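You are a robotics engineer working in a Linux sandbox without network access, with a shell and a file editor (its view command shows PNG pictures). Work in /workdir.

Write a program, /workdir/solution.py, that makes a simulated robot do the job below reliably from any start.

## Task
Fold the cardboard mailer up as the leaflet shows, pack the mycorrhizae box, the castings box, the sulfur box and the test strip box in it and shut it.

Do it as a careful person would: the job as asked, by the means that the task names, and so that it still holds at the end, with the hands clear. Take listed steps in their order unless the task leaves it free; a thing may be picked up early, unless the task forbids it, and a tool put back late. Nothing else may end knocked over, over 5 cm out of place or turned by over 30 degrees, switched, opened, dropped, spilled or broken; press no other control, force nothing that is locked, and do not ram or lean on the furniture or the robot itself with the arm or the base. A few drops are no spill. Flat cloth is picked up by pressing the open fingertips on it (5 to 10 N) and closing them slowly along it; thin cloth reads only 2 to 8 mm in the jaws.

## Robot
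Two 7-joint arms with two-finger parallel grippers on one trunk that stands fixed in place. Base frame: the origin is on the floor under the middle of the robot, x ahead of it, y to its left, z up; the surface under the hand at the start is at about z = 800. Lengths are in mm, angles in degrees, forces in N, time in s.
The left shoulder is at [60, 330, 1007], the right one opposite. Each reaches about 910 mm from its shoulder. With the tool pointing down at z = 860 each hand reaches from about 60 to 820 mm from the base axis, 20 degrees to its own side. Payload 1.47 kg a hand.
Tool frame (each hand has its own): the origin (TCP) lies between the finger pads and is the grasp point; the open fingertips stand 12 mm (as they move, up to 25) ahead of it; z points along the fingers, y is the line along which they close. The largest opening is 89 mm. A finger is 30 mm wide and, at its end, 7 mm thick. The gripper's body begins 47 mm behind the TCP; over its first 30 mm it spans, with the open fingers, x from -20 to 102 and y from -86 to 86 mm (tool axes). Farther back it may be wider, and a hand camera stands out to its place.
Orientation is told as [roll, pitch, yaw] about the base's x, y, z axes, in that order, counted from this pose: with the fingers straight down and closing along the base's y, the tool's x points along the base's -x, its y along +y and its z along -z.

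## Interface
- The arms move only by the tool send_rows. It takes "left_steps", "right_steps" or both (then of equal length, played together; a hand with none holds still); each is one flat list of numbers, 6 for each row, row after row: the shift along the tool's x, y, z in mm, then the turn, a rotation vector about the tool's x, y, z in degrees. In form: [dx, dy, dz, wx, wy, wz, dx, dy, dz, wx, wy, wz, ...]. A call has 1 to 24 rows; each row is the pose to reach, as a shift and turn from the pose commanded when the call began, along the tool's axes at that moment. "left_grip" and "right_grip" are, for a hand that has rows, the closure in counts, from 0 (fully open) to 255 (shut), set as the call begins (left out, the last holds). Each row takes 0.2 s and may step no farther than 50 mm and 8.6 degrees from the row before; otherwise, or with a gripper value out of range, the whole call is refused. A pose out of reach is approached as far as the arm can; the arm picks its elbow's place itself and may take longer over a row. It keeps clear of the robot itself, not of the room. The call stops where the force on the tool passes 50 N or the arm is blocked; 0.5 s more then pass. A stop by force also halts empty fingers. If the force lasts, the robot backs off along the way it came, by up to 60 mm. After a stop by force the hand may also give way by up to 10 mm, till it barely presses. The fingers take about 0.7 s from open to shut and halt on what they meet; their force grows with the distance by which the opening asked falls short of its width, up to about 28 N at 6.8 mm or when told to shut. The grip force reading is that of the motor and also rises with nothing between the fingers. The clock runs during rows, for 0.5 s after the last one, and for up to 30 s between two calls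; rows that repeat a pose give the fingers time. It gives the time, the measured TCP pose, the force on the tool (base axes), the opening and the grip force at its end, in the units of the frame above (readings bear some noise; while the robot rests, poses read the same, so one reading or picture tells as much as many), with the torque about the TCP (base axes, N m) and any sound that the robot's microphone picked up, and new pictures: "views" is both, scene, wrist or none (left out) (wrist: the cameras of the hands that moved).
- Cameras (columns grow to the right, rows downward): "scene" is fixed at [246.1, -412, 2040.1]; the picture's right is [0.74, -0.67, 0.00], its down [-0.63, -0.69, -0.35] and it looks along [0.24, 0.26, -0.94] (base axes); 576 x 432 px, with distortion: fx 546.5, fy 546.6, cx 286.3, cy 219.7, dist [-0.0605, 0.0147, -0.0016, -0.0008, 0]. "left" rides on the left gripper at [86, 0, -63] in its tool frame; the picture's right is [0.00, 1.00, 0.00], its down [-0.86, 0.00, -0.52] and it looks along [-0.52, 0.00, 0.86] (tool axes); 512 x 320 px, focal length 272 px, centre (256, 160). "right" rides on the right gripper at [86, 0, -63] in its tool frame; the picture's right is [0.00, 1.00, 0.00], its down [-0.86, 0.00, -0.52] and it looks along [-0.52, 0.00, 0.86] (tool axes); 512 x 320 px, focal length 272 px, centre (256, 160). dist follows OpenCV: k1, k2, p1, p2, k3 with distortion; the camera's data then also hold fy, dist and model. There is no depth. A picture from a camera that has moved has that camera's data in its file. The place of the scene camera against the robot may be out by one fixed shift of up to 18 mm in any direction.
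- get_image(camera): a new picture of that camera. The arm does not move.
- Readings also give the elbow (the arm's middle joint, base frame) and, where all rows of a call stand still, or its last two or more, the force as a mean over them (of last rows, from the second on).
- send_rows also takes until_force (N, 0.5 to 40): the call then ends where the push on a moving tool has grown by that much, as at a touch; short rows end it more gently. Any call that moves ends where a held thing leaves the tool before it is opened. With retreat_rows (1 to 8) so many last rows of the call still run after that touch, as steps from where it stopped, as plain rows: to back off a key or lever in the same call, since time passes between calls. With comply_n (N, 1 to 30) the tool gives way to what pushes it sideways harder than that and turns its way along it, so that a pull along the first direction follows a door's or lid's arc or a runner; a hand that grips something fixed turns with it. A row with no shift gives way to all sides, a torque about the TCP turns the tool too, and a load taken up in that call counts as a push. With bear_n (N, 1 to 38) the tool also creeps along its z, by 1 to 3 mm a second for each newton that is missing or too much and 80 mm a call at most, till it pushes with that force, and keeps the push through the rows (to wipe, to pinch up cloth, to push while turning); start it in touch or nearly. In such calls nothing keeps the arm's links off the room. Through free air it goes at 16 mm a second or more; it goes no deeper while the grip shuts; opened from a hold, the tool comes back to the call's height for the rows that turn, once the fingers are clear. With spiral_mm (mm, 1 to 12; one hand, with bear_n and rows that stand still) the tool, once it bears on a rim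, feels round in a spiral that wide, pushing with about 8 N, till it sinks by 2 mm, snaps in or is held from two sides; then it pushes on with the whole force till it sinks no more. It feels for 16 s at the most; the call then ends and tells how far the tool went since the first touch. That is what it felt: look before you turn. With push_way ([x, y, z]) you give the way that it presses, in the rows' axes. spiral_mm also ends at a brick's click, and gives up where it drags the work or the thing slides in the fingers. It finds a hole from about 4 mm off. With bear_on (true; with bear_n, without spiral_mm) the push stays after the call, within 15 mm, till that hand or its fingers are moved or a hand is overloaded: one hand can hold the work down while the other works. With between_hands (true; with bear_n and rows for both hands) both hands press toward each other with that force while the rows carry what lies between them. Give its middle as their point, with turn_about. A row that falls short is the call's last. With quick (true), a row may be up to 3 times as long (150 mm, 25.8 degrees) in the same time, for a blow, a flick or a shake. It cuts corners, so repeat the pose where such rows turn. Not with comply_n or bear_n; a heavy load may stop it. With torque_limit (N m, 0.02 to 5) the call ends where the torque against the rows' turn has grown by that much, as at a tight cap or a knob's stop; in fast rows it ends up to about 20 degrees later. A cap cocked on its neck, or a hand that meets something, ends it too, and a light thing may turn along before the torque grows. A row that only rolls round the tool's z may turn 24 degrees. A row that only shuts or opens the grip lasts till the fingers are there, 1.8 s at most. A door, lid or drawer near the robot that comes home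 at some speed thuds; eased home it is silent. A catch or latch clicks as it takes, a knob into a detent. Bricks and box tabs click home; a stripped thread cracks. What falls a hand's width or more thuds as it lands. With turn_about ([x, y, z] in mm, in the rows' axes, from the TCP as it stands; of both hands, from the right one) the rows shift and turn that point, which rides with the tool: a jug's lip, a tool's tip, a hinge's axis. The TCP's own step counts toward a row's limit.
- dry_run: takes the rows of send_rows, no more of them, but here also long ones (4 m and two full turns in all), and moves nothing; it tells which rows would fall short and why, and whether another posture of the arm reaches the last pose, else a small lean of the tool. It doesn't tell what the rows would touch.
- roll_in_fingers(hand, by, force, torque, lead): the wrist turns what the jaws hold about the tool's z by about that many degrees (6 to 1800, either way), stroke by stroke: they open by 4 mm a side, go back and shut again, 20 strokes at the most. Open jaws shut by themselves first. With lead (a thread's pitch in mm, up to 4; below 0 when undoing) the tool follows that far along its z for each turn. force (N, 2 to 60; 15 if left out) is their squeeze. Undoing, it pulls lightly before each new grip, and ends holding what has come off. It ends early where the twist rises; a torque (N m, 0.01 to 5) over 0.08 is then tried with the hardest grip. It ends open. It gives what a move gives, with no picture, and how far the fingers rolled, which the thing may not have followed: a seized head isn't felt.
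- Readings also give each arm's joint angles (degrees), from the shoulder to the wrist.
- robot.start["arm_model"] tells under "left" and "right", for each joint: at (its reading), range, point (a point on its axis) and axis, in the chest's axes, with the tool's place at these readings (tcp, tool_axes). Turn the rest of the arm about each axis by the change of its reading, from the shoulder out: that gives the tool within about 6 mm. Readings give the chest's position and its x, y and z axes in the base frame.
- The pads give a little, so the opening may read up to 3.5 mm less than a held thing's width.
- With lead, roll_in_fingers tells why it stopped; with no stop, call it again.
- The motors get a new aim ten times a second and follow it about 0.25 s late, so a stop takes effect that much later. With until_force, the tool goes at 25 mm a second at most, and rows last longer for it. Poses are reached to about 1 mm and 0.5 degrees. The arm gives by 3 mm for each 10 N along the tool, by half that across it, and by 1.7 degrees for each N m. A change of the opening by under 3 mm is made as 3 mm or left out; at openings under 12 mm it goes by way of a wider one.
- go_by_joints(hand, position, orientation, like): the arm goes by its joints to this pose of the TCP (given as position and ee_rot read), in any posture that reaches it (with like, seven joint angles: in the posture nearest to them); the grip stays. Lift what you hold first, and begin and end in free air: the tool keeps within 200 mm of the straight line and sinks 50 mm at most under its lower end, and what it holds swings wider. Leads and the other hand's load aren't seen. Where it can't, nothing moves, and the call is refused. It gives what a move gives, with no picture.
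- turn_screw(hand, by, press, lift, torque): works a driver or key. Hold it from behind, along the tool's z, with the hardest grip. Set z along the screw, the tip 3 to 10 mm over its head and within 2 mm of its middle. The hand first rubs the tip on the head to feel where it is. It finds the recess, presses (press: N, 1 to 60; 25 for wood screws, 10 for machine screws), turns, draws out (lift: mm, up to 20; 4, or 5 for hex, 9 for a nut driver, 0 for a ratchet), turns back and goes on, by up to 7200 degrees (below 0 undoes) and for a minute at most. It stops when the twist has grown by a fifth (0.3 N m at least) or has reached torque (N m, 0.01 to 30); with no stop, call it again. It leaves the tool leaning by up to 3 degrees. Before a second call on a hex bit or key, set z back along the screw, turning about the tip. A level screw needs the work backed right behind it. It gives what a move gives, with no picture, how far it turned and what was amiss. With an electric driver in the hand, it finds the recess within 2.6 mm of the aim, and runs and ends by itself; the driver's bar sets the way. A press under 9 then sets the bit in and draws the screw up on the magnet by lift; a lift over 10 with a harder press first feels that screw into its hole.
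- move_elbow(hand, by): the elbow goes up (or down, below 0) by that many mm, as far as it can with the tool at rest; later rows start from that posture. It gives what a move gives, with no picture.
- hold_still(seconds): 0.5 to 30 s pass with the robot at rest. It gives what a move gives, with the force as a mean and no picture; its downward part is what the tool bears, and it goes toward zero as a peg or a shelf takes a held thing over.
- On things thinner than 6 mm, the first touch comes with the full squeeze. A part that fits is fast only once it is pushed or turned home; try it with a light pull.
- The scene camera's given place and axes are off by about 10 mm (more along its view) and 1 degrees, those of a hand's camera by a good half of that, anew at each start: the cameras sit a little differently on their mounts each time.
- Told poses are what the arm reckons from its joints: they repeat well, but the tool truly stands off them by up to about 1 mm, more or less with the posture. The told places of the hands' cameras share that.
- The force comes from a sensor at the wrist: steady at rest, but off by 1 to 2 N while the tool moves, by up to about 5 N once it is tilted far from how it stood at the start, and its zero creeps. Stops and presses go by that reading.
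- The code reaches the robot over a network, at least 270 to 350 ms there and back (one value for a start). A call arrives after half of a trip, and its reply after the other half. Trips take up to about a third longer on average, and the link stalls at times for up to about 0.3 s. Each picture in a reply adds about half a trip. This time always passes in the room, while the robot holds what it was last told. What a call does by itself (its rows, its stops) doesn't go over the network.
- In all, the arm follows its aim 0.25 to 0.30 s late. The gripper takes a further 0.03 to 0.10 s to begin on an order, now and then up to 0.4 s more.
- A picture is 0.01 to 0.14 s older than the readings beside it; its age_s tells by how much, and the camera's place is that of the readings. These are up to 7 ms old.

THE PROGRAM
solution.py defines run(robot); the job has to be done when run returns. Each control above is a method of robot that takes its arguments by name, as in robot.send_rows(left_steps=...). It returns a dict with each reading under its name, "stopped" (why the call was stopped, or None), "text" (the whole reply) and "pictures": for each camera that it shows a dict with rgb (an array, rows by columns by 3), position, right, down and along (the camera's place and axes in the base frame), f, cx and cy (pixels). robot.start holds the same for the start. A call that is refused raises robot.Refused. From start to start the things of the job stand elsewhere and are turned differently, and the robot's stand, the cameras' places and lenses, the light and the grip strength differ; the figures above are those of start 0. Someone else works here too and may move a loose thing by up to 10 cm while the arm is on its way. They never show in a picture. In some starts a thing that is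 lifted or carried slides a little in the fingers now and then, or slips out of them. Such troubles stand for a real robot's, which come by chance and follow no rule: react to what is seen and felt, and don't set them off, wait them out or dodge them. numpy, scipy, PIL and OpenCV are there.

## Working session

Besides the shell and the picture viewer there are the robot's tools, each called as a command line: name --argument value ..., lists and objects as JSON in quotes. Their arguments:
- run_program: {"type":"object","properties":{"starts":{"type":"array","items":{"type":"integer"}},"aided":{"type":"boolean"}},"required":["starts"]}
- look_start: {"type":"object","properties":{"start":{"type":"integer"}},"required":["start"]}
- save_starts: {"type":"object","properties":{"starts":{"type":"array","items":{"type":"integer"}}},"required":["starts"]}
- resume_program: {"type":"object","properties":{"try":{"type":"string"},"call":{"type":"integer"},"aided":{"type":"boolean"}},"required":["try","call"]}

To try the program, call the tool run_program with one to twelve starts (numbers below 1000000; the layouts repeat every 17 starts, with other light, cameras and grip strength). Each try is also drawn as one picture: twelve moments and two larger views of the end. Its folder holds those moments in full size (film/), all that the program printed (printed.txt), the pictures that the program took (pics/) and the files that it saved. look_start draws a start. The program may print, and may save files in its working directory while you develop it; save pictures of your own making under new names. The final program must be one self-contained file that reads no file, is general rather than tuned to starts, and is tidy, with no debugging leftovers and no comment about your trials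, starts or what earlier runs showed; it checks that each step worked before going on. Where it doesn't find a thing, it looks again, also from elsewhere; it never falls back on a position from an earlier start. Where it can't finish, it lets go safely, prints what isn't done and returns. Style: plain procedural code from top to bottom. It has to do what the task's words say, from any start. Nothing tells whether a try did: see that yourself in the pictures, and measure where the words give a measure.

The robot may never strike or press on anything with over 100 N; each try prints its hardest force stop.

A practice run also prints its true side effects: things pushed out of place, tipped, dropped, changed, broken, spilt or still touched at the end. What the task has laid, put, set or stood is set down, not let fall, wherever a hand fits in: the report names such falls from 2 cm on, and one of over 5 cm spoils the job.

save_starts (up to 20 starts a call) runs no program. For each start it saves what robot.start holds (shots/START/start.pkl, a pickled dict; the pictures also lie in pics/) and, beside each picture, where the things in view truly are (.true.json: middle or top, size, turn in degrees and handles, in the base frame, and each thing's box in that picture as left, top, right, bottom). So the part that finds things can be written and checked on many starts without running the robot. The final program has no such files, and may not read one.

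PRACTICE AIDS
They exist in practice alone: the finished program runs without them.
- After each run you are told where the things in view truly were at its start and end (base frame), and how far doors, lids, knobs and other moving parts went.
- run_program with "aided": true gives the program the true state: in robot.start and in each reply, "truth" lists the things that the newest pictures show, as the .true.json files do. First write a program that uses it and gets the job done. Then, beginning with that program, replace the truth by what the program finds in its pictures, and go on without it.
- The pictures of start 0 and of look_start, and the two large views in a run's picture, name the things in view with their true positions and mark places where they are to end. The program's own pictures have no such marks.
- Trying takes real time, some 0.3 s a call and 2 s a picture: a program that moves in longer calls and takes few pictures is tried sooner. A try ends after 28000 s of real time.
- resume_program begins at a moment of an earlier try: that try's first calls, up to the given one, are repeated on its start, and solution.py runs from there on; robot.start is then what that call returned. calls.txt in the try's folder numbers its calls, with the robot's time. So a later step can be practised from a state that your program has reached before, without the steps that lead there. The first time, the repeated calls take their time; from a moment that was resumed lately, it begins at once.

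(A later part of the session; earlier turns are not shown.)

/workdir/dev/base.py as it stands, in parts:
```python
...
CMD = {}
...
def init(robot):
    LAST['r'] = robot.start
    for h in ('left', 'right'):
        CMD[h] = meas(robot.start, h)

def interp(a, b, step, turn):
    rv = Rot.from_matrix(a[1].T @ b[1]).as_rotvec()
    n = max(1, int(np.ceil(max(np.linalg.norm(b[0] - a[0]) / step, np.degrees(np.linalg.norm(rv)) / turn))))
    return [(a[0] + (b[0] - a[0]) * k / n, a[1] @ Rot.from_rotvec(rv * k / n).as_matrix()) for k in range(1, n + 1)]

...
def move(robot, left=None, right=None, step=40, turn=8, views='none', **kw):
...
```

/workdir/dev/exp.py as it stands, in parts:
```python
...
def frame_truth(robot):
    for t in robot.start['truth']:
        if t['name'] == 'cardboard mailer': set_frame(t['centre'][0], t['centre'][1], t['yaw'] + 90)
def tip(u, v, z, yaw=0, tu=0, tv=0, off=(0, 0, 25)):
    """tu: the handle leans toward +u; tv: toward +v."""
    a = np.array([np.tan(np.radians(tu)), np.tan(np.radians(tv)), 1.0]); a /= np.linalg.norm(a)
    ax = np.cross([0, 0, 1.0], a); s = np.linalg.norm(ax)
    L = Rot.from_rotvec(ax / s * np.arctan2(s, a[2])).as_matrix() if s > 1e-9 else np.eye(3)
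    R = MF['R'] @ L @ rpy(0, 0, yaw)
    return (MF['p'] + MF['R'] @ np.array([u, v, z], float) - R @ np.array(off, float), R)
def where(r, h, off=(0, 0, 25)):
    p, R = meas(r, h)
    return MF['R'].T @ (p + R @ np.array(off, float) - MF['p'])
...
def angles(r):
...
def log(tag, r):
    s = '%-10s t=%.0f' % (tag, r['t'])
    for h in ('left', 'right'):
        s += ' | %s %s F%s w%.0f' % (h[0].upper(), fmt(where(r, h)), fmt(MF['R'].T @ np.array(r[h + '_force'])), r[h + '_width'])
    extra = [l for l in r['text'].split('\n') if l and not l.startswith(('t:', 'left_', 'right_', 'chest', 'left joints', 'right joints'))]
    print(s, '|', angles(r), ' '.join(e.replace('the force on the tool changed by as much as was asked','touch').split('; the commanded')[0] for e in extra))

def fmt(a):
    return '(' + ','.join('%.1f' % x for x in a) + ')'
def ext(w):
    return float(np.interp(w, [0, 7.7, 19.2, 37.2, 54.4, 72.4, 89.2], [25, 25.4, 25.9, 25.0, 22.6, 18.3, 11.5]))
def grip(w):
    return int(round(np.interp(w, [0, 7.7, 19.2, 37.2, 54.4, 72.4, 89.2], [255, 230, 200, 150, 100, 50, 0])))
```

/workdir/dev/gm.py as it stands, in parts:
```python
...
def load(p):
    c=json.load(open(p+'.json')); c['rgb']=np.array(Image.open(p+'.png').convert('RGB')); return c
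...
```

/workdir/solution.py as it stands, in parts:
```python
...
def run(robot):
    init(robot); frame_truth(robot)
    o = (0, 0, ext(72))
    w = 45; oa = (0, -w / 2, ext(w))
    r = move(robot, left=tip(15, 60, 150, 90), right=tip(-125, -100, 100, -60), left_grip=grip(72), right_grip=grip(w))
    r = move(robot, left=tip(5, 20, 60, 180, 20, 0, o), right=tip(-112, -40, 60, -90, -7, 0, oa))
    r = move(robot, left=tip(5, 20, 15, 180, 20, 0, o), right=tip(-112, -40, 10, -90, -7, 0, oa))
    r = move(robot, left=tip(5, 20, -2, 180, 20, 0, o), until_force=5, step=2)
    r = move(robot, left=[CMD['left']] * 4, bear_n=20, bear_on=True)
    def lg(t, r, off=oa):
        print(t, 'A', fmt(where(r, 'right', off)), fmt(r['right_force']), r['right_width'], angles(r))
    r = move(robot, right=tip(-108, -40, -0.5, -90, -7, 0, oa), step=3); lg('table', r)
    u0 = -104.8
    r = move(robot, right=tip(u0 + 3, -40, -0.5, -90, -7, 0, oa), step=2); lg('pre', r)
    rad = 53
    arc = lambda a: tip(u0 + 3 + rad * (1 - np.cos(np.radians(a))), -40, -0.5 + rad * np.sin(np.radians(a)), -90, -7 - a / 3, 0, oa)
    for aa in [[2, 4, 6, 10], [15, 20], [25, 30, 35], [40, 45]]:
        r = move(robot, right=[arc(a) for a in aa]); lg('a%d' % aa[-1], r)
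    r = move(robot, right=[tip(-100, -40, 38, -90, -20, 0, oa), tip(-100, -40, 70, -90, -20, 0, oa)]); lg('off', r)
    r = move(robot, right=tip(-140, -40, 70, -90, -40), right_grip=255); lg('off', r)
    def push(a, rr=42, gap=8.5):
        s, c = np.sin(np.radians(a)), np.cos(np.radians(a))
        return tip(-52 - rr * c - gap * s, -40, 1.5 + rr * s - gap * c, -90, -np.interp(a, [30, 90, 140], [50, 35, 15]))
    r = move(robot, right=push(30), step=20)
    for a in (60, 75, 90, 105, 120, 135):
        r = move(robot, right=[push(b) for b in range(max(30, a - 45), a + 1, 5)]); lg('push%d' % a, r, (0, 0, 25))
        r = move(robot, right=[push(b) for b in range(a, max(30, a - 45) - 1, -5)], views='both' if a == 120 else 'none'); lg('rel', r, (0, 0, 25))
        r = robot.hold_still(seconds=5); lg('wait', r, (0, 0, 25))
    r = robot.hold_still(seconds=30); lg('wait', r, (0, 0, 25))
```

run_program --starts '[13]' --aided true

```text
start 13: the program ran to its end; ended at 128 s after 33 calls; force stops 0; side effects: kit box is still touched; picture: runs/014_start13/film.png
truly, at the start (base frame, mm): cardboard mailer middle [532.0, -6.0, 801.0], turned -90.0 degrees; mycorrhizae box middle [448.0, 248.0, 810.0], turned -4.0 degrees; cardboard mailer inside top [536.0, -6.0, 803.0], turned -90.0 degrees; castings box middle [564.0, 258.0, 810.0], turned -18.0 degrees; sulfur box middle [454.0, -289.0, 810.0], turned -6.0 degrees; test strip box middle [548.0, -291.0, 810.0], turned 0.0 degrees; cardboard mailer right front ear middle [454.0, -112.0, 801.0], turned to -0.0 degrees (shut 90.0, open 0.0); cardboard mailer front wall middle [454.0, -5.0, 801.0], turned to 0.0 degrees (shut 90.0, open 0.0); cardboard mailer right outer wall middle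 [531.0, -121.0, 801.0], turned to -0.0 degrees (shut 90.0, open 0.0); cardboard mailer right wall top middle [531.0, -151.0, 801.0], turned to -0.0 degrees (shut 90.0, open 0.0); cardboard mailer right inner wall middle [530.0, -180.0, 801.0], turned to -0.0 degrees (shut 90.0, open 0.0); cardboard mailer left front ear middle [456.0, 102.0, 801.0], turned to -0.0 degrees (shut 90.0, open 0.0); cardboard mailer right back ear middle [607.0, -114.0, 801.0], turned to 0.0 degrees (shut 90.0, open 0.0); cardboard mailer left inner wall middle [533.0, 168.0, 801.0], turned to -0.0 degrees (shut 90.0, open 0.0); cardboard mailer left wall top middle [533.0, 139.0, 801.0], turned to -0.0 degrees (shut 90.0, open 0.0); cardboard mailer left outer wall middle [533.0, 109.0, 801.0], turned to -0.0 degrees (shut 90.0, open 0.0)
truly, at the end (base frame, mm): cardboard mailer middle [532.0, -6.0, 801.0], turned -90.0 degrees; mycorrhizae box middle [448.0, 248.0, 810.0], turned -4.0 degrees; cardboard mailer inside top [536.0, -6.0, 803.0], turned -90.0 degrees; castings box middle [564.0, 258.0, 810.0], turned -18.0 degrees; sulfur box middle [454.0, -289.0, 810.0], turned -6.0 degrees; test strip box middle [548.0, -291.0, 810.0], turned 0.0 degrees; cardboard mailer front wall middle [454.0, -6.0, 802.0], turned to 0.7 degrees (shut 90.0, open 0.0); cardboard mailer back wall middle [610.0, -7.0, 801.0], turned to 0.0 degrees (shut 90.0, open 0.0); cardboard mailer right front ear middle [454.0, -113.0, 802.0], turned to -0.0 degrees (shut 90.0, open 0.0); cardboard mailer left outer wall middle [533.0, 109.0, 801.0], turned to 0.0 degrees (shut 90.0, open 0.0); cardboard mailer left back ear middle [609.0, 100.0, 801.0], turned to 0.0 degrees (shut 90.0, open 0.0); cardboard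 mailer right outer wall middle [531.0, -121.0, 801.0], turned to 0.0 degrees (shut 90.0, open 0.0); cardboard mailer left front ear middle [456.0, 102.0, 802.0], turned to -0.0 degrees (shut 90.0, open 0.0); cardboard mailer left wall top middle [533.0, 139.0, 802.0], turned to -0.0 degrees (shut 90.0, open 0.0); cardboard mailer right wall top middle [531.0, -151.0, 802.0], turned to -0.0 degrees (shut 90.0, open 0.0); cardboard mailer right back ear middle [608.0, -114.0, 801.0], turned to 0.0 degrees (shut 90.0, open 0.0)
truly, parts that move: cardboard mailer right front ear turns from 90 (shut) to 0 (open) degrees: -0 at the start, -0 to -0 on the way, -0 at the end; cardboard mailer front wall turns from 90 (shut) to 0 (open) degrees: 0 at the start, 0 to 0.7 on the way, 0.7 at the end; cardboard mailer right outer wall turns from 90 (shut) to 0 (open) degrees: -0 at the start, -0 to -0 on the way, 0 at the end; cardboard mailer right wall top turns from 90 (shut) to 0 (open) degrees: -0 at the start, -0 to -0 on the way, -0 at the end; cardboard mailer right inner wall turns from 90 (shut) to 0 (open) degrees: -0 at the start, -0 to -0 on the way, -0 at the end; cardboard mailer left front ear turns from 90 (shut) to 0 (open) degrees: -0 at the start, -0 to -0 on the way, -0 at the end; cardboard mailer right back ear turns from 90 (shut) to 0 (open) degrees: 0 at the start, 0 to 0 on the way, 0 at the end; cardboard mailer left inner wall turns from 90 (shut) to 0 (open) degrees: -0 at the start, -0 to -0 on the way, -0 at the end
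table A (-108.1,-39.8,0.9) (-0.7,-0.9,3.0) 44.4 @[532, -6, 801] 0 tilt0
pre A (-104.4,-39.6,0.6) (-5.2,-0.2,3.2) 45.2 @[532, -6, 801] 0 tilt0
a10 A (-101.5,-39.8,8.7) (-0.1,-0.1,0.1) 44.4 @[532, -6, 801] 0 tilt0 F=0
a20 A (-99.4,-39.7,17.5) (-0.2,0.1,0.0) 44.4 @[532, -6, 801] 0 tilt0 F=0
a35 A (-93.0,-39.7,30.7) (0.0,-0.2,0.2) 44.4 @[532, -6, 801] 0 tilt0 F=0
a45 A (-86.8,-39.5,37.1) (-0.1,0.1,0.3) 44.4 @[532, -6, 801] 0 tilt0 F=0
off A (-99.4,-39.8,69.6) (-0.1,-0.1,0.2) 44.4 @[532, -6, 801] 0 tilt0 F=0
off A (-157.7,-39.7,56.1) (0.1,0.4,0.4) 0.0 @[532, -6, 801] 0 tilt0 F=0
push60 A (-80.5,-40.3,34.5) (-0.1,0.4,0.1) 0.0 @[532, -6, 801] 0 tilt0 F=0
rel A (-92.9,-38.9,14.9) (0.0,0.3,0.6) 0.0 @[532, -6, 801] 0 tilt0 F=0
wait A (-92.6,-39.4,15.6) (0.0,0.0,0.5) 0.0 @[532, -6, 801] 0 tilt0 F=0
push75 A (-70.7,-39.5,40.5) (-0.1,0.0,0.1) 0.0 @[532, -6, 801] 0 tilt0 F=0
rel A (-92.4,-39.8,15.2) (-0.1,0.8,0.3) 0.0 @[532, -6, 801] 0 tilt0 F=0
wait A (-92.8,-39.6,15.4) (-0.2,0.2,0.0) 0.0 @[532, -6, 801] 0 tilt0 F=0
push90 A (-60.5,-40.1,43.7) (-0.1,0.2,-0.4) 0.0 @[532, -6, 801] 0 tilt0 F=0
rel A (-87.5,-39.1,26.2) (-0.1,0.5,0.2) 0.0 @[532, -6, 801] 0 tilt0 F=0
wait A (-87.8,-39.0,26.1) (-0.1,0.1,0.1) 0.0 @[532, -6, 801] 0 tilt0 F=0
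push105 A (-49.8,-39.3,45.0) (-0.4,0.4,0.0) 0.0 @[532, -6, 801] 0 tilt0 F=0
rel A (-80.5,-40.0,34.1) (0.0,0.1,0.2) 0.0 @[532, -6, 801] 0 tilt0 F=0
wait A (-79.9,-39.2,34.3) (0.0,0.4,0.2) 0.0 @[532, -6, 801] 0 tilt0 F=0
push120 A (-38.7,-39.1,42.0) (-0.1,0.0,0.1) 0.0 @[532, -6, 801] 0 tilt0 F=0
rel A (-71.2,-40.2,40.6) (0.1,0.1,0.1) 0.0 @[532, -6, 801] 0 tilt0 F=0
wait A (-70.9,-40.1,40.6) (-0.1,0.0,0.0) 0.0 @[532, -6, 801] 0 tilt0 F=0
push135 A (-27.6,-39.7,37.5) (0.0,0.1,0.2) 0.0 @[532, -6, 801] 0 tilt0 F=0
rel A (-60.5,-39.9,43.9) (0.0,0.1,0.2) 0.0 @[532, -6, 801] 0 tilt0 F=0
wait A (-60.5,-39.9,43.7) (0.3,0.1,0.1) 0.0 @[532, -6, 801] 0 tilt0 F=0
wait A (-60.5,-39.9,43.7) (-0.1,0.3,0.2) 0.0 @[532, -6, 801] 0 tilt0 F=0
```

```bash
cd /workdir; sed -i 's/u0 + 3/u0 + 6/g; s/bear_n=20/bear_n=28/; s/for aa in \[\[2, 4, 6, 10\], \[15, 20\], \[25, 30, 35\], \[40, 45\]\]/for aa in [[2,4],[6,8],[10,12],[14,16], [18, 20], [25], [30], [35], [40, 45]]/; s/r = robot.hold_still(seconds=5); lg.*//' solution.py
```

```text
(no output)
```

run_program --starts '[13]' --aided true

```text
start 13: the program ran to its end; ended at 97 s after 32 calls; force stops 0; side effects: kit box is still touched; picture: runs/015_start13/film.png
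truly, at the start (base frame, mm): cardboard mailer middle [532.0, -6.0, 801.0], turned -90.0 degrees; mycorrhizae box middle [448.0, 248.0, 810.0], turned -4.0 degrees; cardboard mailer inside top [536.0, -6.0, 803.0], turned -90.0 degrees; castings box middle [564.0, 258.0, 810.0], turned -18.0 degrees; sulfur box middle [454.0, -289.0, 810.0], turned -6.0 degrees; test strip box middle [548.0, -291.0, 810.0], turned 0.0 degrees; cardboard mailer right front ear middle [454.0, -112.0, 801.0], turned to -0.0 degrees (shut 90.0, open 0.0); cardboard mailer front wall middle [454.0, -5.0, 801.0], turned to 0.0 degrees (shut 90.0, open 0.0); cardboard mailer right outer wall middle [531.0, -121.0, 801.0], turned to -0.0 degrees (shut 90.0, open 0.0); cardboard mailer right wall top middle [531.0, -151.0, 801.0], turned to -0.0 degrees (shut 90.0, open 0.0); cardboard mailer right inner wall middle [530.0, -180.0, 801.0], turned to -0.0 degrees (shut 90.0, open 0.0); cardboard mailer left front ear middle [456.0, 102.0, 801.0], turned to -0.0 degrees (shut 90.0, open 0.0); cardboard mailer right back ear middle [607.0, -114.0, 801.0], turned to 0.0 degrees (shut 90.0, open 0.0); cardboard mailer left inner wall middle [533.0, 168.0, 801.0], turned to -0.0 degrees (shut 90.0, open 0.0); cardboard mailer left wall top middle [533.0, 139.0, 801.0], turned to -0.0 degrees (shut 90.0, open 0.0); cardboard mailer left outer wall middle [533.0, 109.0, 801.0], turned to -0.0 degrees (shut 90.0, open 0.0)
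truly, at the end (base frame, mm): cardboard mailer middle [532.0, -7.0, 801.0], turned -90.0 degrees; mycorrhizae box middle [448.0, 248.0, 810.0], turned -4.0 degrees; cardboard mailer inside top [536.0, -7.0, 803.0], turned -90.0 degrees; castings box middle [564.0, 258.0, 810.0], turned -18.0 degrees; sulfur box middle [454.0, -289.0, 810.0], turned -6.0 degrees; test strip box middle [548.0, -291.0, 810.0], turned 0.0 degrees; cardboard mailer front wall middle [455.0, -7.0, 802.0], turned to 0.1 degrees (shut 90.0, open 0.0); cardboard mailer back wall middle [611.0, -7.0, 802.0], turned to 0.0 degrees (shut 90.0, open 0.0); cardboard mailer right front ear middle [456.0, -114.0, 802.0], turned to -0.0 degrees (shut 90.0, open 0.0); cardboard mailer left outer wall middle [533.0, 108.0, 801.0], turned to 0.0 degrees (shut 90.0, open 0.0); cardboard mailer left back ear middle [609.0, 101.0, 802.0], turned to 0.0 degrees (shut 90.0, open 0.0); cardboard mailer right outer wall middle [532.0, -122.0, 801.0], turned to 0.0 degrees (shut 90.0, open 0.0); cardboard mailer left front ear middle [456.0, 101.0, 802.0], turned to -0.0 degrees (shut 90.0, open 0.0); cardboard mailer left wall top middle [533.0, 138.0, 802.0], turned to -0.0 degrees (shut 90.0, open 0.0); cardboard mailer right wall top middle [532.0, -151.0, 802.0], turned to -0.0 degrees (shut 90.0, open 0.0); cardboard mailer right back ear middle [609.0, -114.0, 802.0], turned to 0.0 degrees (shut 90.0, open 0.0)
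truly, parts that move: cardboard mailer right front ear turns from 90 (shut) to 0 (open) degrees: -0 at the start, -0 to -0 on the way, -0 at the end; cardboard mailer front wall turns from 90 (shut) to 0 (open) degrees: 0 at the start, 0 to 13.9 on the way, 0.1 at the end; cardboard mailer right outer wall turns from 90 (shut) to 0 (open) degrees: -0 at the start, -0 to -0 on the way, 0 at the end; cardboard mailer right wall top turns from 90 (shut) to 0 (open) degrees: -0 at the start, -0 to -0 on the way, -0 at the end; cardboard mailer right inner wall turns from 90 (shut) to 0 (open) degrees: -0 at the start, -0 to -0 on the way, -0 at the end; cardboard mailer left front ear turns from 90 (shut) to 0 (open) degrees: -0 at the start, -0 to -0 on the way, -0 at the end; cardboard mailer right back ear turns from 90 (shut) to 0 (open) degrees: 0 at the start, 0 to 0 on the way, 0 at the end; cardboard mailer left inner wall turns from 90 (shut) to 0 (open) degrees: -0 at the start, -0 to -0 on the way, -0 at the end
table A (-108.3,-40.4,0.9) (-1.7,-0.6,3.1) 44.9 @[532, -6, 801] 0 tilt0
pre A (-103.7,-40.3,0.5) (-9.4,-2.0,5.2) 46.4 @[532, -6, 801] 0 tilt0
a4 A (-103.7,-40.5,1.2) (-7.5,0.2,-0.4) 45.6 @[532, -6, 801] 0 tilt0
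a8 A (-103.3,-40.7,4.2) (-7.2,0.0,-1.1) 45.6 @[532, -6, 801] 0 tilt0 F=4
a12 A (-102.8,-40.9,7.5) (-8.1,-0.5,-1.7) 45.6 @[532, -6, 801] 0 tilt0 F=7
a16 A (-101.8,-41.1,11.1) (-8.0,-0.5,-2.2) 45.6 @[532, -6, 801] 0 tilt0 F=11
a20 A (-100.8,-41.1,14.1) (-7.4,-0.1,-2.4) 45.6 @[532, -6, 801] 0 tilt0 F=13
a25 A (-94.7,-40.0,21.4) (-0.5,-0.2,0.1) 44.4 @[532, -6, 801] 0 tilt0
a30 A (-92.2,-39.8,26.3) (0.1,-0.2,0.1) 44.4 @[532, -6, 801] 0 tilt0
a35 A (-90.0,-40.3,29.9) (0.1,0.2,0.1) 44.4 @[532, -6, 801] 0 tilt0
a45 A (-84.1,-40.0,36.7) (0.0,0.2,-0.1) 44.4 @[532, -6, 801] 0 tilt0
off A (-100.3,-40.3,69.9) (0.1,-0.4,-0.1) 44.4 @[532, -6, 801] 0 tilt0
off A (-158.3,-40.4,57.0) (-0.1,-0.4,0.4) 0.0 @[532, -6, 801] 0 tilt0
push60 A (-80.1,-40.1,34.6) (0.1,0.2,-0.1) 0.0 @[532, -6, 801] 0 tilt0
rel A (-92.7,-40.9,15.6) (-0.1,0.3,0.1) 0.0 @[532, -6, 801] 0 tilt0
push75 A (-70.7,-40.4,40.1) (0.1,0.1,0.0) 0.0 @[532, -6, 801] 0 tilt0
rel A (-92.2,-40.2,15.3) (0.1,0.4,0.2) 0.0 @[532, -6, 801] 0 tilt0
push90 A (-60.4,-40.8,43.8) (-0.1,0.1,0.0) 0.0 @[532, -6, 801] 0 tilt0
rel A (-87.4,-41.0,25.5) (-0.2,0.6,0.1) 0.0 @[532, -6, 801] 0 tilt0
push105 A (-49.2,-40.4,44.7) (0.0,0.3,0.2) 0.0 @[532, -6, 801] 0 tilt0
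rel A (-80.3,-40.3,33.6) (-0.3,0.1,-0.1) 0.0 @[532, -6, 801] 0 tilt0
push120 A (-38.2,-40.1,41.9) (0.1,0.1,-0.1) 0.0 @[532, -6, 801] 0 tilt0
rel A (-70.7,-40.4,39.9) (-0.2,0.1,0.2) 0.0 @[532, -6, 801] 0 tilt0
push135 A (-27.8,-40.0,37.0) (-0.2,-0.1,0.2) 0.0 @[532, -6, 801] 0 tilt0
rel A (-60.9,-40.4,43.6) (0.1,0.3,0.2) 0.0 @[532, -6, 801] 0 tilt0
wait A (-59.8,-40.4,43.8) (-0.1,0.3,-0.1) 0.0 @[532, -7, 801] 0 tilt0
```

```bash
cd /workdir; cat dev/base.py dev/exp.py > solution.py; cat >> solution.py <<'E'

def run(robot):
    init(robot); frame_truth(robot)
    o = (0, 0, ext(72))
    w = 45; oa = (0, -w / 2, ext(w))
    r = move(robot, left=tip(15, 60, 150, 90), right=tip(-125, -100, 100, -60), left_grip=grip(72), right_grip=grip(w))
    r = move(robot, left=tip(5, 10, 60, 180, 20, 0, o), right=tip(-112, -30, 60, -90, -6, 0, oa))
    r = move(robot, left=tip(5, 10, 15, 180, 20, 0, o), right=tip(-112, -30, 10, -90, -6, 0, oa))
    r = move(robot, left=tip(5, 10, -2, 180, 20, 0, o), until_force=5, step=2)
    r = move(robot, left=[CMD['left']] * 4, bear_n=28, bear_on=True)
    def lg(t, r, off=oa):
        print(t, 'A', fmt(where(r, 'right', off)), fmt(r['right_force']), r['right_width'], angles(r))
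    r = move(robot, right=tip(-108, -30, -0.5, -90, -6, 0, oa), step=3); lg('table', r)
    rad = 53 - 8.5
    arc = lambda a: tip(-52 - rad * np.cos(np.radians(a)), -30, -0.5 + rad * np.sin(np.radians(a)), -90, -6, 0, oa)
    r = move(robot, right=arc(0), step=3); lg('pre', r)
    r = move(robot, right=[arc(a) for a in range(5, 56, 5)]); lg('a', r)
    r = move(robot, right=[tip(-100, -30, 40, -90, -6, 0, oa)], step=4); lg('off', r)
    r = move(robot, right=tip(-140, -30, 70, -90, -40), right_grip=255); lg('off', r)
    def push(a, rr=42, gap=8.5):
        s, c = np.sin(np.radians(a)), np.cos(np.radians(a))
        return tip(-52 - rr * c - gap * s, -30, 1.5 + rr * s - gap * c, -90, -np.interp(a, [30, 90, 140], [50, 35, 15]))
    r = move(robot, right=[tip(-125, -30, 12, -90, -50), push(25)], step=20)
    for a in (60, 90, 105, 120, 135):
        r = move(robot, right=[push(b) for b in range(max(30, a - 45), a + 1, 5)]); lg('push%d' % a, r, (0, 0, 25))
        r = move(robot, right=[push(b) for b in range(a, max(30, a - 45) - 1, -5)], views='both' if a == 120 else 'none'); lg('rel', r, (0, 0, 25))
    r = robot.hold_still(seconds=30); lg('wait', r, (0, 0, 25))
E
```

```text
(no output)
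```

run_program --starts '[13]' --aided true

```text
start 13: the program ran to its end; ended at 85 s after 22 calls; force stops 0; side effects: kit box is still touched; kit box front is still touched; picture: runs/016_start13/film.png
truly, at the start (base frame, mm): cardboard mailer middle [532.0, -6.0, 801.0], turned -90.0 degrees; mycorrhizae box middle [448.0, 248.0, 810.0], turned -4.0 degrees; cardboard mailer inside top [536.0, -6.0, 803.0], turned -90.0 degrees; castings box middle [564.0, 258.0, 810.0], turned -18.0 degrees; sulfur box middle [454.0, -289.0, 810.0], turned -6.0 degrees; test strip box middle [548.0, -291.0, 810.0], turned 0.0 degrees; cardboard mailer right front ear middle [454.0, -112.0, 801.0], turned to -0.0 degrees (shut 90.0, open 0.0); cardboard mailer front wall middle [454.0, -5.0, 801.0], turned to 0.0 degrees (shut 90.0, open 0.0); cardboard mailer right outer wall middle [531.0, -121.0, 801.0], turned to -0.0 degrees (shut 90.0, open 0.0); cardboard mailer right wall top middle [531.0, -151.0, 801.0], turned to -0.0 degrees (shut 90.0, open 0.0); cardboard mailer right inner wall middle [530.0, -180.0, 801.0], turned to -0.0 degrees (shut 90.0, open 0.0); cardboard mailer left front ear middle [456.0, 102.0, 801.0], turned to -0.0 degrees (shut 90.0, open 0.0); cardboard mailer right back ear middle [607.0, -114.0, 801.0], turned to 0.0 degrees (shut 90.0, open 0.0); cardboard mailer left inner wall middle [533.0, 168.0, 801.0], turned to -0.0 degrees (shut 90.0, open 0.0); cardboard mailer left wall top middle [533.0, 139.0, 801.0], turned to -0.0 degrees (shut 90.0, open 0.0); cardboard mailer left outer wall middle [533.0, 109.0, 801.0], turned to -0.0 degrees (shut 90.0, open 0.0)
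truly, at the end (base frame, mm): cardboard mailer middle [533.0, -7.0, 801.0], turned -90.0 degrees; mycorrhizae box middle [448.0, 248.0, 810.0], turned -4.0 degrees; cardboard mailer inside top [537.0, -7.0, 803.0], turned -90.0 degrees; castings box middle [564.0, 258.0, 810.0], turned -18.0 degrees; sulfur box middle [454.0, -289.0, 810.0], turned -6.0 degrees; test strip box middle [548.0, -291.0, 810.0], turned 0.0 degrees; cardboard mailer front wall middle [479.0, -7.0, 828.0], turned to 83.4 degrees (shut 90.0, open 0.0); cardboard mailer back wall middle [611.0, -7.0, 802.0], turned to 0.0 degrees (shut 90.0, open 0.0); cardboard mailer right front ear middle [479.0, -114.0, 826.0], turned to -0.0 degrees (shut 90.0, open 0.0); cardboard mailer left outer wall middle [533.0, 108.0, 802.0], turned to 0.0 degrees (shut 90.0, open 0.0); cardboard mailer left front ear middle [479.0, 100.0, 826.0], turned to 0.0 degrees (shut 90.0, open 0.0); cardboard mailer left back ear middle [610.0, 101.0, 802.0], turned to 0.0 degrees (shut 90.0, open 0.0); cardboard mailer right outer wall middle [534.0, -122.0, 802.0], turned to 0.1 degrees (shut 90.0, open 0.0); cardboard mailer left wall top middle [533.0, 138.0, 802.0], turned to -0.0 degrees (shut 90.0, open 0.0); cardboard mailer right back ear middle [610.0, -114.0, 802.0], turned to 0.0 degrees (shut 90.0, open 0.0); cardboard mailer lid middle [688.0, -6.0, 802.0], turned to -0.0 degrees (shut 90.0, open 0.0)
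truly, parts that move: cardboard mailer right front ear turns from 90 (shut) to 0 (open) degrees: -0 at the start, -0 to -0 on the way, -0 at the end; cardboard mailer front wall turns from 90 (shut) to 0 (open) degrees: 0 at the start, 0 to 122.5 on the way, 83.4 at the end; cardboard mailer right outer wall turns from 90 (shut) to 0 (open) degrees: -0 at the start, -0 to 0.1 on the way, 0.1 at the end; cardboard mailer right wall top turns from 90 (shut) to 0 (open) degrees: -0 at the start, -0 to -0 on the way, -0 at the end; cardboard mailer right inner wall turns from 90 (shut) to 0 (open) degrees: -0 at the start, -0 to -0 on the way, -0 at the end; cardboard mailer left front ear turns from 90 (shut) to 0 (open) degrees: -0 at the start, -0 to -0 on the way, 0 at the end; cardboard mailer right back ear turns from 90 (shut) to 0 (open) degrees: 0 at the start, 0 to 0 on the way, 0 at the end; cardboard mailer left inner wall turns from 90 (shut) to 0 (open) degrees: -0 at the start, -0 to -0 on the way, -0 at the end
table A (-108.2,-30.0,0.8) (-1.1,-1.7,2.5) 44.4 @[532, -6, 801] 0 tilt0
pre A (-103.2,-29.1,0.7) (-12.2,-1.6,5.9) 46.8 @[532, -6, 801] 0 tilt0
a A (-85.2,-29.8,37.9) (-15.5,-4.4,9.4) 47.6 @[533, -6, 801] 0 tilt0 F=45
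off A (-99.9,-30.3,40.5) (0.1,0.0,-0.2) 44.4 @[533, -6, 801] 0 tilt0 F=19
off A (-158.0,-30.0,57.0) (-0.4,0.2,0.1) 0.0 @[533, -6, 801] 0 tilt0 F=19
push60 A (-83.3,-29.0,32.6) (-4.5,1.3,-0.9) 0.0 @[533, -6, 801] 0 tilt0 F=52
rel A (-95.3,-28.9,16.2) (-7.1,-1.4,3.9) 0.0 @[533, -6, 801] 0 tilt0 F=29
push90 A (-62.7,-28.9,42.2) (-3.5,2.1,-1.8) 0.0 @[533, -6, 801] 0 tilt0 F=80
rel A (-88.3,-29.7,26.0) (-1.8,-0.1,0.9) 0.0 @[533, -6, 801] 0 tilt0 F=42
push105 A (-50.9,-29.5,43.8) (-3.6,0.8,-1.7) 0.0 @[533, -7, 801] 0 tilt0 F=95
rel A (-80.4,-29.6,33.7) (-0.8,0.4,0.3) 0.0 @[533, -7, 801] 0 tilt0 F=55
push120 A (-39.0,-29.3,42.5) (-3.9,0.0,-1.3) 0.0 @[533, -7, 801] 0 tilt0 F=111
rel A (-71.5,-29.4,39.9) (-0.5,0.0,0.2) 0.0 @[533, -7, 801] 0 tilt0 F=69
push135 A (-30.7,-28.8,39.2) (-9.7,-2.2,4.9) 0.0 @[533, -7, 801] 0 tilt0 F=122
rel A (-60.5,-29.9,43.8) (-0.8,0.4,-0.3) 0.0 @[533, -7, 801] 0 tilt0 F=83
wait A (-60.5,-30.1,44.3) (-1.1,0.0,0.6) 0.0 @[533, -7, 801] 0 tilt0 F=83
```

```bash
cd /workdir; python3 - <<'E'
s=open('solution.py').read()
i=s.index("    r = move(robot, right=[tip(-125, -30, 12, -90, -50), push(25)]")
s=s[:i]+'''    r = move(robot, left=[tip(5, 10, 20, 180, 20, 0, o), tip(35, 30, 20, 180, 25, 0, o)])
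    r = move(robot, left=tip(35, 30, -2, 180, 25, 0, o), until_force=5, step=2)
    r = move(robot, left=[CMD['left']] * 4, bear_n=20, bear_on=True)
    r = move(robot, right=[tip(-125, -30, 12, -90, -50), push(25)], step=20)
    lo = 25
    for a in (60, 80, 100, 115, 130, 145, 160, 175):
        r = move(robot, right=[push(b) for b in range(lo, a + 1, 5)]); lg('push%d' % a, r, (0, 0, 25))
        lo = max(25, a - 75)
        r = move(robot, right=[push(b) for b in range(a, lo - 1, -5)], views='both' if a == 175 else 'none'); lg('rel', r, (0, 0, 25))
    r = robot.hold_still(seconds=30); lg('wait', r, (0, 0, 25))
'''
s=s.replace("[30, 90, 140], [50, 35, 15]","[30, 90, 140], [55, 40, 25]")
open('solution.py','w').write(s)
E
```

```text
(no output)
```

run_program --starts '[13]' --aided true

```text
start 13: the program ran to its end; ended at 126 s after 31 calls; force stops 0; side effects: kit box is still touched; kit box front is still touched; picture: runs/017_start13/film.png
truly, at the start (base frame, mm): cardboard mailer middle [532.0, -6.0, 801.0], turned -90.0 degrees; mycorrhizae box middle [448.0, 248.0, 810.0], turned -4.0 degrees; cardboard mailer inside top [536.0, -6.0, 803.0], turned -90.0 degrees; castings box middle [564.0, 258.0, 810.0], turned -18.0 degrees; sulfur box middle [454.0, -289.0, 810.0], turned -6.0 degrees; test strip box middle [548.0, -291.0, 810.0], turned 0.0 degrees; cardboard mailer right front ear middle [454.0, -112.0, 801.0], turned to -0.0 degrees (shut 90.0, open 0.0); cardboard mailer front wall middle [454.0, -5.0, 801.0], turned to 0.0 degrees (shut 90.0, open 0.0); cardboard mailer right outer wall middle [531.0, -121.0, 801.0], turned to -0.0 degrees (shut 90.0, open 0.0); cardboard mailer right wall top middle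 [531.0, -151.0, 801.0], turned to -0.0 degrees (shut 90.0, open 0.0); cardboard mailer right inner wall middle [530.0, -180.0, 801.0], turned to -0.0 degrees (shut 90.0, open 0.0); cardboard mailer left front ear middle [456.0, 102.0, 801.0], turned to -0.0 degrees (shut 90.0, open 0.0); cardboard mailer right back ear middle [607.0, -114.0, 801.0], turned to 0.0 degrees (shut 90.0, open 0.0); cardboard mailer left inner wall middle [533.0, 168.0, 801.0], turned to -0.0 degrees (shut 90.0, open 0.0); cardboard mailer left wall top middle [533.0, 139.0, 801.0], turned to -0.0 degrees (shut 90.0, open 0.0); cardboard mailer left outer wall middle [533.0, 109.0, 801.0], turned to -0.0 degrees (shut 90.0, open 0.0)
truly, at the end (base frame, mm): cardboard mailer middle [537.0, -4.0, 801.0], turned -90.0 degrees; mycorrhizae box middle [448.0, 248.0, 810.0], turned -4.0 degrees; cardboard mailer inside top [541.0, -4.0, 803.0], turned -90.0 degrees; castings box middle [564.0, 258.0, 810.0], turned -18.0 degrees; sulfur box middle [454.0, -289.0, 810.0], turned -6.0 degrees; test strip box middle [548.0, -291.0, 810.0], turned 0.0 degrees; cardboard mailer front wall middle [485.0, -4.0, 828.0], turned to 87.9 degrees (shut 90.0, open 0.0); cardboard mailer back wall middle [616.0, -4.0, 802.0], turned to 0.2 degrees (shut 90.0, open 0.0); cardboard mailer right front ear middle [477.0, -110.0, 826.0], turned to -21.6 degrees (shut 90.0, open 0.0); cardboard mailer left outer wall middle [537.0, 111.0, 802.0], turned to 0.1 degrees (shut 90.0, open 0.0); cardboard mailer left back ear middle [614.0, 103.0, 802.0], turned to 0.2 degrees (shut 90.0, open 0.0); cardboard mailer left front ear middle [476.0, 101.0, 826.0], turned to -21.6 degrees (shut 90.0, open 0.0); cardboard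 mailer left wall top middle [537.0, 141.0, 802.0], turned to 0.0 degrees (shut 90.0, open 0.0); cardboard mailer right outer wall middle [538.0, -119.0, 802.0], turned to 0.0 degrees (shut 90.0, open 0.0); cardboard mailer lid middle [692.0, -4.0, 802.0], turned to -0.0 degrees (shut 90.0, open 0.0); cardboard mailer right back ear middle [614.0, -111.0, 802.0], turned to 0.2 degrees (shut 90.0, open 0.0)
truly, parts that move: cardboard mailer right front ear turns from 90 (shut) to 0 (open) degrees: -0 at the start, -29.5 to -0 on the way, -21.6 at the end; cardboard mailer front wall turns from 90 (shut) to 0 (open) degrees: 0 at the start, 0 to 148.3 on the way, 87.9 at the end; cardboard mailer right outer wall turns from 90 (shut) to 0 (open) degrees: -0 at the start, -0 to 0.1 on the way, 0 at the end; cardboard mailer right wall top turns from 90 (shut) to 0 (open) degrees: -0 at the start, -0 to -0 on the way, -0 at the end; cardboard mailer right inner wall turns from 90 (shut) to 0 (open) degrees: -0 at the start, -0 to -0 on the way, -0 at the end; cardboard mailer left front ear turns from 90 (shut) to 0 (open) degrees: -0 at the start, -29.5 to -0 on the way, -21.6 at the end; cardboard mailer right back ear turns from 90 (shut) to 0 (open) degrees: 0 at the start, 0 to 0.2 on the way, 0.2 at the end; cardboard mailer left inner wall turns from 90 (shut) to 0 (open) degrees: -0 at the start, -0 to -0 on the way, -0 at the end
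table A (-108.2,-30.0,0.8) (-1.1,-1.7,2.5) 44.4 @[532, -6, 801] 0 tilt0
pre A (-103.2,-29.1,0.7) (-12.2,-1.6,5.9) 46.8 @[532, -6, 801] 0 tilt0
a A (-85.2,-29.8,37.9) (-15.5,-4.4,9.4) 47.6 @[533, -6, 801] 0 tilt0 F=45
off A (-99.9,-30.3,40.5) (0.1,0.0,-0.2) 44.4 @[533, -6, 801] 0 tilt0 F=19
off A (-158.0,-30.0,57.0) (-0.4,0.2,0.1) 0.0 @[533, -6, 801] 0 tilt0 F=19
push60 A (-82.1,-29.1,33.1) (-4.4,0.4,-1.2) 0.0 @[537, -4, 802] 0 tilt1 B=0 F=47
rel A (-93.7,-28.9,12.0) (-0.1,0.5,0.4) 0.0 @[537, -4, 801] 0 tilt0 F=22
push80 A (-69.4,-29.0,40.8) (-4.3,-0.7,-0.5) 0.0 @[537, -4, 801] 0 tilt0 F=66
rel A (-94.1,-29.0,12.0) (0.0,0.1,0.6) 0.0 @[537, -4, 801] 0 tilt0 F=32
push100 A (-53.3,-28.6,45.5) (-3.7,-0.1,0.9) 0.0 @[537, -4, 801] 0 tilt0 F=86
rel A (-94.3,-29.2,11.6) (-0.1,0.4,0.4) 0.0 @[537, -4, 801] 0 tilt0 F=43
push115 A (-42.1,-28.6,44.3) (-3.4,0.3,1.2) 0.0 @[537, -4, 801] 0 tilt0 F=101
rel A (-89.7,-29.0,22.6) (-0.1,0.3,0.4) 0.0 @[537, -4, 801] 0 tilt0 F=50
push130 A (-32.4,-28.8,40.3) (-2.3,0.9,2.6) 0.0 @[537, -4, 801] 0 tilt0 F=114
rel A (-83.3,-28.7,31.5) (0.1,0.3,0.4) 0.0 @[537, -4, 801] 0 tilt0 F=58
push145 A (-22.8,-28.8,33.8) (-1.9,0.4,3.1) 0.0 @[537, -4, 801] 0 tilt0 F=129
rel A (-74.1,-29.0,37.7) (0.0,0.5,0.2) 0.0 @[537, -4, 801] 0 tilt0 F=67
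push160 A (-16.8,-28.8,27.9) (-5.1,-1.5,8.8) 0.0 @[537, -4, 801] 0 tilt0 F=140 lfe=-9 rfe=-9
rel A (-63.5,-29.0,43.0) (-0.1,0.3,0.2) 0.0 @[537, -4, 801] 0 tilt0 F=75 lfe=-1 rfe=-1
push175 A (-13.0,-29.0,22.8) (-11.9,-6.0,18.7) 0.0 @[537, -4, 801] 0 tilt0 F=148 lfe=-29 rfe=-29
rel A (-52.7,-29.7,44.8) (-0.3,0.3,0.1) 0.0 @[537, -4, 801] 0 tilt0 F=87 lfe=-21 rfe=-21
wait A (-52.6,-29.8,44.9) (-0.7,0.0,0.5) 0.0 @[537, -4, 801] 0 tilt0 F=87 lfe=-21 rfe=-21
```

```bash
cd /workdir; cat > dev/geo_fit.py <<'E'
import json,pickle,numpy as np
from scipy.optimize import least_squares
obs=[];names={}
init=[]
for s in range(17):
    T={}
    for c in ['scene','left','right']:
        for t in json.load(open(f'/workdir/shots/{s}/pics/000_{c}.true.json'))['things']: T[t['name']]=t
    m=T['cardboard mailer']; init+= [m['centre'][0],m['centre'][1],m['yaw']+90]
    for n,t in T.items():
        if not n.startswith('cardboard'): continue
        sg=-1 if 'right' in n else 1
        k=n.replace('left ','').replace('right ','').replace('cardboard mailer','').strip()
        mid='left' not in n and 'right' not in n
        for f in ('centre','pivot','handles','top'):
            if f in t:
                p=t[f][0] if f=='handles' else t[f]
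                key=(k,f); names.setdefault(key,len(names)); obs.append((s,names[key],0 if mid else sg,p[:2]))
K=len(names)
def res(x):
    P=x[:51].reshape(17,3); L=x[51:].reshape(K,2); r=[]
    for s,k,sg,p in obs:
        a=np.radians(P[s,2]); u,v=L[k,0],L[k,1]*sg
        r+=[P[s,0]+u*np.cos(a)-v*np.sin(a)-p[0],P[s,1]+u*np.sin(a)+v*np.cos(a)-p[1]]
    r+=list(100*L[names[('','centre')]]); r+=list(0.3*(P[:,2]-np.array(init[2::3])))
    return np.array(r)
o=least_squares(res,np.r_[init,np.zeros(2*K)])
print(np.std(o.fun))
for k,i in sorted(names.items()): print(k,np.round(o.x[51+2*i:53+2*i],2),sum(1 for q in obs if q[1]==i))
P=o.x[:51].reshape(17,3); print(np.round(P,2)); np.save('dev/true_poses.npy',P)
E
python3 dev/geo_fit.py
cat dev/base.py dev/exp.py > solution.py; cat >> solution.py <<'E'

def run(robot):
    init(robot); frame_truth(robot)
    r = move(robot, left=tip(-100, 330, 250, 0), right=tip(-100, -200, 200, 0))
    for u, v, z, yaw, tu in [(0, -60, 170, 0, 0), (60, -60, 110, 0, 10), (20, -130, 60, 0, 20), (40, -110, 60, -90, 0), (140, -50, 70, 0, 0), (200, -50, 70, 0, -5), (-20, -40, 70, 0, 20), (-60, -80, 80, -150, 0)]:
        r = move(robot, right=tip(u, v, z, yaw, tu), views='wrist'); log('pic', r)
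E
```

```text
0.2697793414940761
('', 'centre') [-0. -0.] 17
('back ear', 'centre') [ 76.6  107.28] 16
('back ear', 'handles') [ 72.55 124.38] 16
('back ear', 'pivot') [78.6  84.95] 16
('back wall', 'centre') [   78.34 11366.  ] 2
('back wall', 'pivot') [   51.33 -1227.47] 2
('front ear', 'centre') [-76.76 107.18] 34
('front ear', 'handles') [-72.81 124.44] 34
('front ear', 'pivot') [-78.84  84.95] 34
('front wall', 'centre') [-77.82 -39.83] 17
('front wall', 'pivot') [-51.68 449.15] 17
('inner wall', 'centre') [-2.0000e-02  1.7396e+02] 31
('inner wall', 'handles') [-1.6000e-01  1.9218e+02] 31
('inner wall', 'pivot') [ -0.16 148.04] 31
('inside', 'top') [  4.04 958.03] 17
('lid', 'centre') [  154.51 16142.74] 2
('lid', 'pivot') [ 104.61 5012.18] 2
('lid wing', 'centre') [154.95  96.43] 3
('lid wing', 'handles') [165.67 112.82] 3
('lid wing', 'pivot') [152.42  76.97] 3
('outer wall', 'centre') [ -0.16 114.98] 32
('outer wall', 'pivot') [-0.09 88.28] 32
('wall top', 'centre') [-1.1000e-01  1.4493e+02] 31
('wall top', 'pivot') [-5.0000e-02  1.4127e+02] 31
[[ 5.1993e+02  1.0510e+01 -1.9360e+01]
 [ 4.8279e+02  2.3030e+01 -2.2400e+00]
 [ 5.4563e+02  8.4900e+00  1.1320e+01]
 [ 5.3270e+02 -8.2340e+01 -9.2000e-01]
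 [ 5.7276e+02  3.6000e-01  4.0900e+00]
 [ 5.8475e+02  5.2890e+01  1.6800e+00]
 [ 5.5431e+02 -7.5000e-01  1.9690e+01]
 [ 5.5306e+02 -5.5310e+01  2.1960e+01]
 [ 5.6441e+02  3.3390e+01  2.8000e+01]
 [ 5.9889e+02  6.6570e+01 -9.8200e+00]
 [ 5.6655e+02  1.1430e+01  4.7100e+00]
 [ 5.8697e+02 -4.1390e+01 -7.9200e+00]
 [ 4.9931e+02  3.8650e+01  1.1570e+01]
 [ 5.3185e+02 -5.9100e+00 -5.1000e-01]
 [ 5.7128e+02  2.3850e+01  6.1000e+00]
 [ 5.6077e+02  4.8830e+01 -6.8000e-01]
 [ 5.9881e+02  9.2260e+01 -8.2800e+00]]
```

run_program --starts '[1]' --aided true

```text
start 1: the program ran to its end; ended at 23 s after 9 calls; force stops 0; side effects: none; picture: runs/018_start1/film.png
truly, at the start (base frame, mm): cardboard mailer middle [483.0, 23.0, 801.0], turned -92.0 degrees; mycorrhizae box middle [392.0, 236.0, 810.0], turned -5.0 degrees; cardboard mailer inside top [487.0, 23.0, 803.0], turned -92.0 degrees; castings box middle [505.0, 274.0, 810.0], turned -9.0 degrees; sulfur box middle [423.0, -293.0, 810.0], turned 5.0 degrees; test strip box middle [541.0, -293.0, 810.0], turned -26.0 degrees; cardboard mailer left front ear middle [410.0, 133.0, 801.0], turned to -0.0 degrees (shut 90.0, open 0.0); cardboard mailer left inner wall middle [490.0, 197.0, 801.0], turned to -0.0 degrees (shut 90.0, open 0.0); cardboard mailer left wall top middle [488.0, 168.0, 801.0], turned to -0.0 degrees (shut 90.0, open 0.0); cardboard mailer left outer wall middle [487.0, 138.0, 801.0], turned to -0.0 degrees (shut 90.0, open 0.0); cardboard mailer right front ear middle [402.0, -81.0, 801.0], turned to -0.0 degrees (shut 90.0, open 0.0); cardboard mailer right wall top middle [477.0, -122.0, 801.0], turned to -0.0 degrees (shut 90.0, open 0.0); cardboard mailer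 right inner wall middle [476.0, -151.0, 801.0], turned to -0.0 degrees (shut 90.0, open 0.0); cardboard mailer right outer wall middle [478.0, -92.0, 801.0], turned to -0.0 degrees (shut 90.0, open 0.0); cardboard mailer left back ear middle [564.0, 127.0, 801.0], turned to 0.0 degrees (shut 90.0, open 0.0); cardboard mailer front wall middle [405.0, 26.0, 801.0], turned to 0.0 degrees (shut 90.0, open 0.0)
truly, at the end (base frame, mm): cardboard mailer middle [483.0, 23.0, 801.0], turned -92.0 degrees; mycorrhizae box middle [392.0, 236.0, 810.0], turned -5.0 degrees; cardboard mailer inside top [487.0, 23.0, 803.0], turned -92.0 degrees; castings box middle [505.0, 274.0, 810.0], turned -9.0 degrees; sulfur box middle [423.0, -293.0, 810.0], turned 5.0 degrees; test strip box middle [541.0, -293.0, 810.0], turned -26.0 degrees; cardboard mailer right front ear middle [402.0, -81.0, 801.0], turned to -0.0 degrees (shut 90.0, open 0.0); cardboard mailer right outer wall middle [478.0, -92.0, 801.0], turned to -0.0 degrees (shut 90.0, open 0.0); cardboard mailer front wall middle [405.0, 26.0, 801.0], turned to 0.0 degrees (shut 90.0, open 0.0); cardboard mailer right wall top middle [477.0, -122.0, 801.0], turned to -0.0 degrees (shut 90.0, open 0.0); cardboard mailer right inner wall middle [476.0, -151.0, 801.0], turned to -0.0 degrees (shut 90.0, open 0.0); cardboard mailer right back ear middle [555.0, -87.0, 801.0], turned to 0.0 degrees (shut 90.0, open 0.0); cardboard mailer back wall middle [561.0, 20.0, 801.0], turned to -0.0 degrees (shut 90.0, open 0.0); cardboard mailer left front ear middle [410.0, 133.0, 801.0], turned to -0.0 degrees (shut 90.0, open 0.0); cardboard mailer left outer wall middle [487.0, 138.0, 801.0], turned to -0.0 degrees (shut 90.0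, open 0.0); cardboard mailer right lid wing middle [634.0, -79.0, 801.0], turned to 0.0 degrees (shut 90.0, open 0.0)
truly, parts that move: cardboard mailer left front ear turns from 90 (shut) to 0 (open) degrees: -0 at the start, -0 to -0 on the way, -0 at the end; cardboard mailer left inner wall turns from 90 (shut) to 0 (open) degrees: -0 at the start, -0 to -0 on the way, -0 at the end; cardboard mailer left wall top turns from 90 (shut) to 0 (open) degrees: -0 at the start, -0 to -0 on the way, -0 at the end; cardboard mailer left outer wall turns from 90 (shut) to 0 (open) degrees: -0 at the start, -0 to -0 on the way, -0 at the end; cardboard mailer right front ear turns from 90 (shut) to 0 (open) degrees: -0 at the start, -0 to -0 on the way, -0 at the end; cardboard mailer right wall top turns from 90 (shut) to 0 (open) degrees: -0 at the start, -0 to -0 on the way, -0 at the end; cardboard mailer right inner wall turns from 90 (shut) to 0 (open) degrees: -0 at the start, -0 to -0 on the way, -0 at the end; cardboard mailer right outer wall turns from 90 (shut) to 0 (open) degrees: -0 at the start, -0 to -0 on the way, -0 at the end
pic        t=4 | L (-100.1,330.0,249.8) F(-0.1,0.1,-0.2) w89 | R (0.4,-60.4,170.8) F(-0.1,0.1,0.0) w89 | @[483, 23, 801] -2 tilt0 
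pic        t=6 | L (-100.1,330.1,249.8) F(0.3,-0.1,0.0) w89 | R (59.8,-60.5,110.9) F(0.1,0.3,0.3) w89 | @[483, 23, 801] -2 tilt0 
pic        t=8 | L (-100.1,330.1,249.8) F(0.5,0.1,0.0) w89 | R (20.1,-130.7,59.6) F(-0.0,0.2,0.3) w89 | @[483, 23, 801] -2 tilt0 
pic        t=11 | L (-100.1,330.1,249.8) F(0.3,0.1,0.0) w89 | R (40.2,-110.3,59.5) F(-0.4,-0.1,-0.1) w89 | @[483, 23, 801] -2 tilt0 
pic        t=15 | L (-100.1,330.1,249.8) F(0.1,0.3,-0.2) w89 | R (140.3,-49.9,69.6) F(0.3,0.0,0.1) w89 | @[483, 23, 801] -2 tilt0 
pic        t=16 | L (-100.2,330.0,249.7) F(0.1,0.2,0.0) w89 | R (200.5,-49.5,70.3) F(-0.0,0.3,0.1) w89 | @[483, 23, 801] -2 tilt0 
pic        t=18 | L (-100.2,330.0,249.8) F(-0.2,0.1,-0.3) w89 | R (-19.7,-40.6,69.9) F(0.2,0.2,0.1) w89 | @[483, 23, 801] -2 tilt0 
pic        t=23 | L (-100.1,330.0,249.8) F(0.3,-0.1,-0.2) w89 | R (-60.3,-80.5,79.7) F(0.3,-0.1,-0.1) w89 | @[483, 23, 801] -2 tilt0
```

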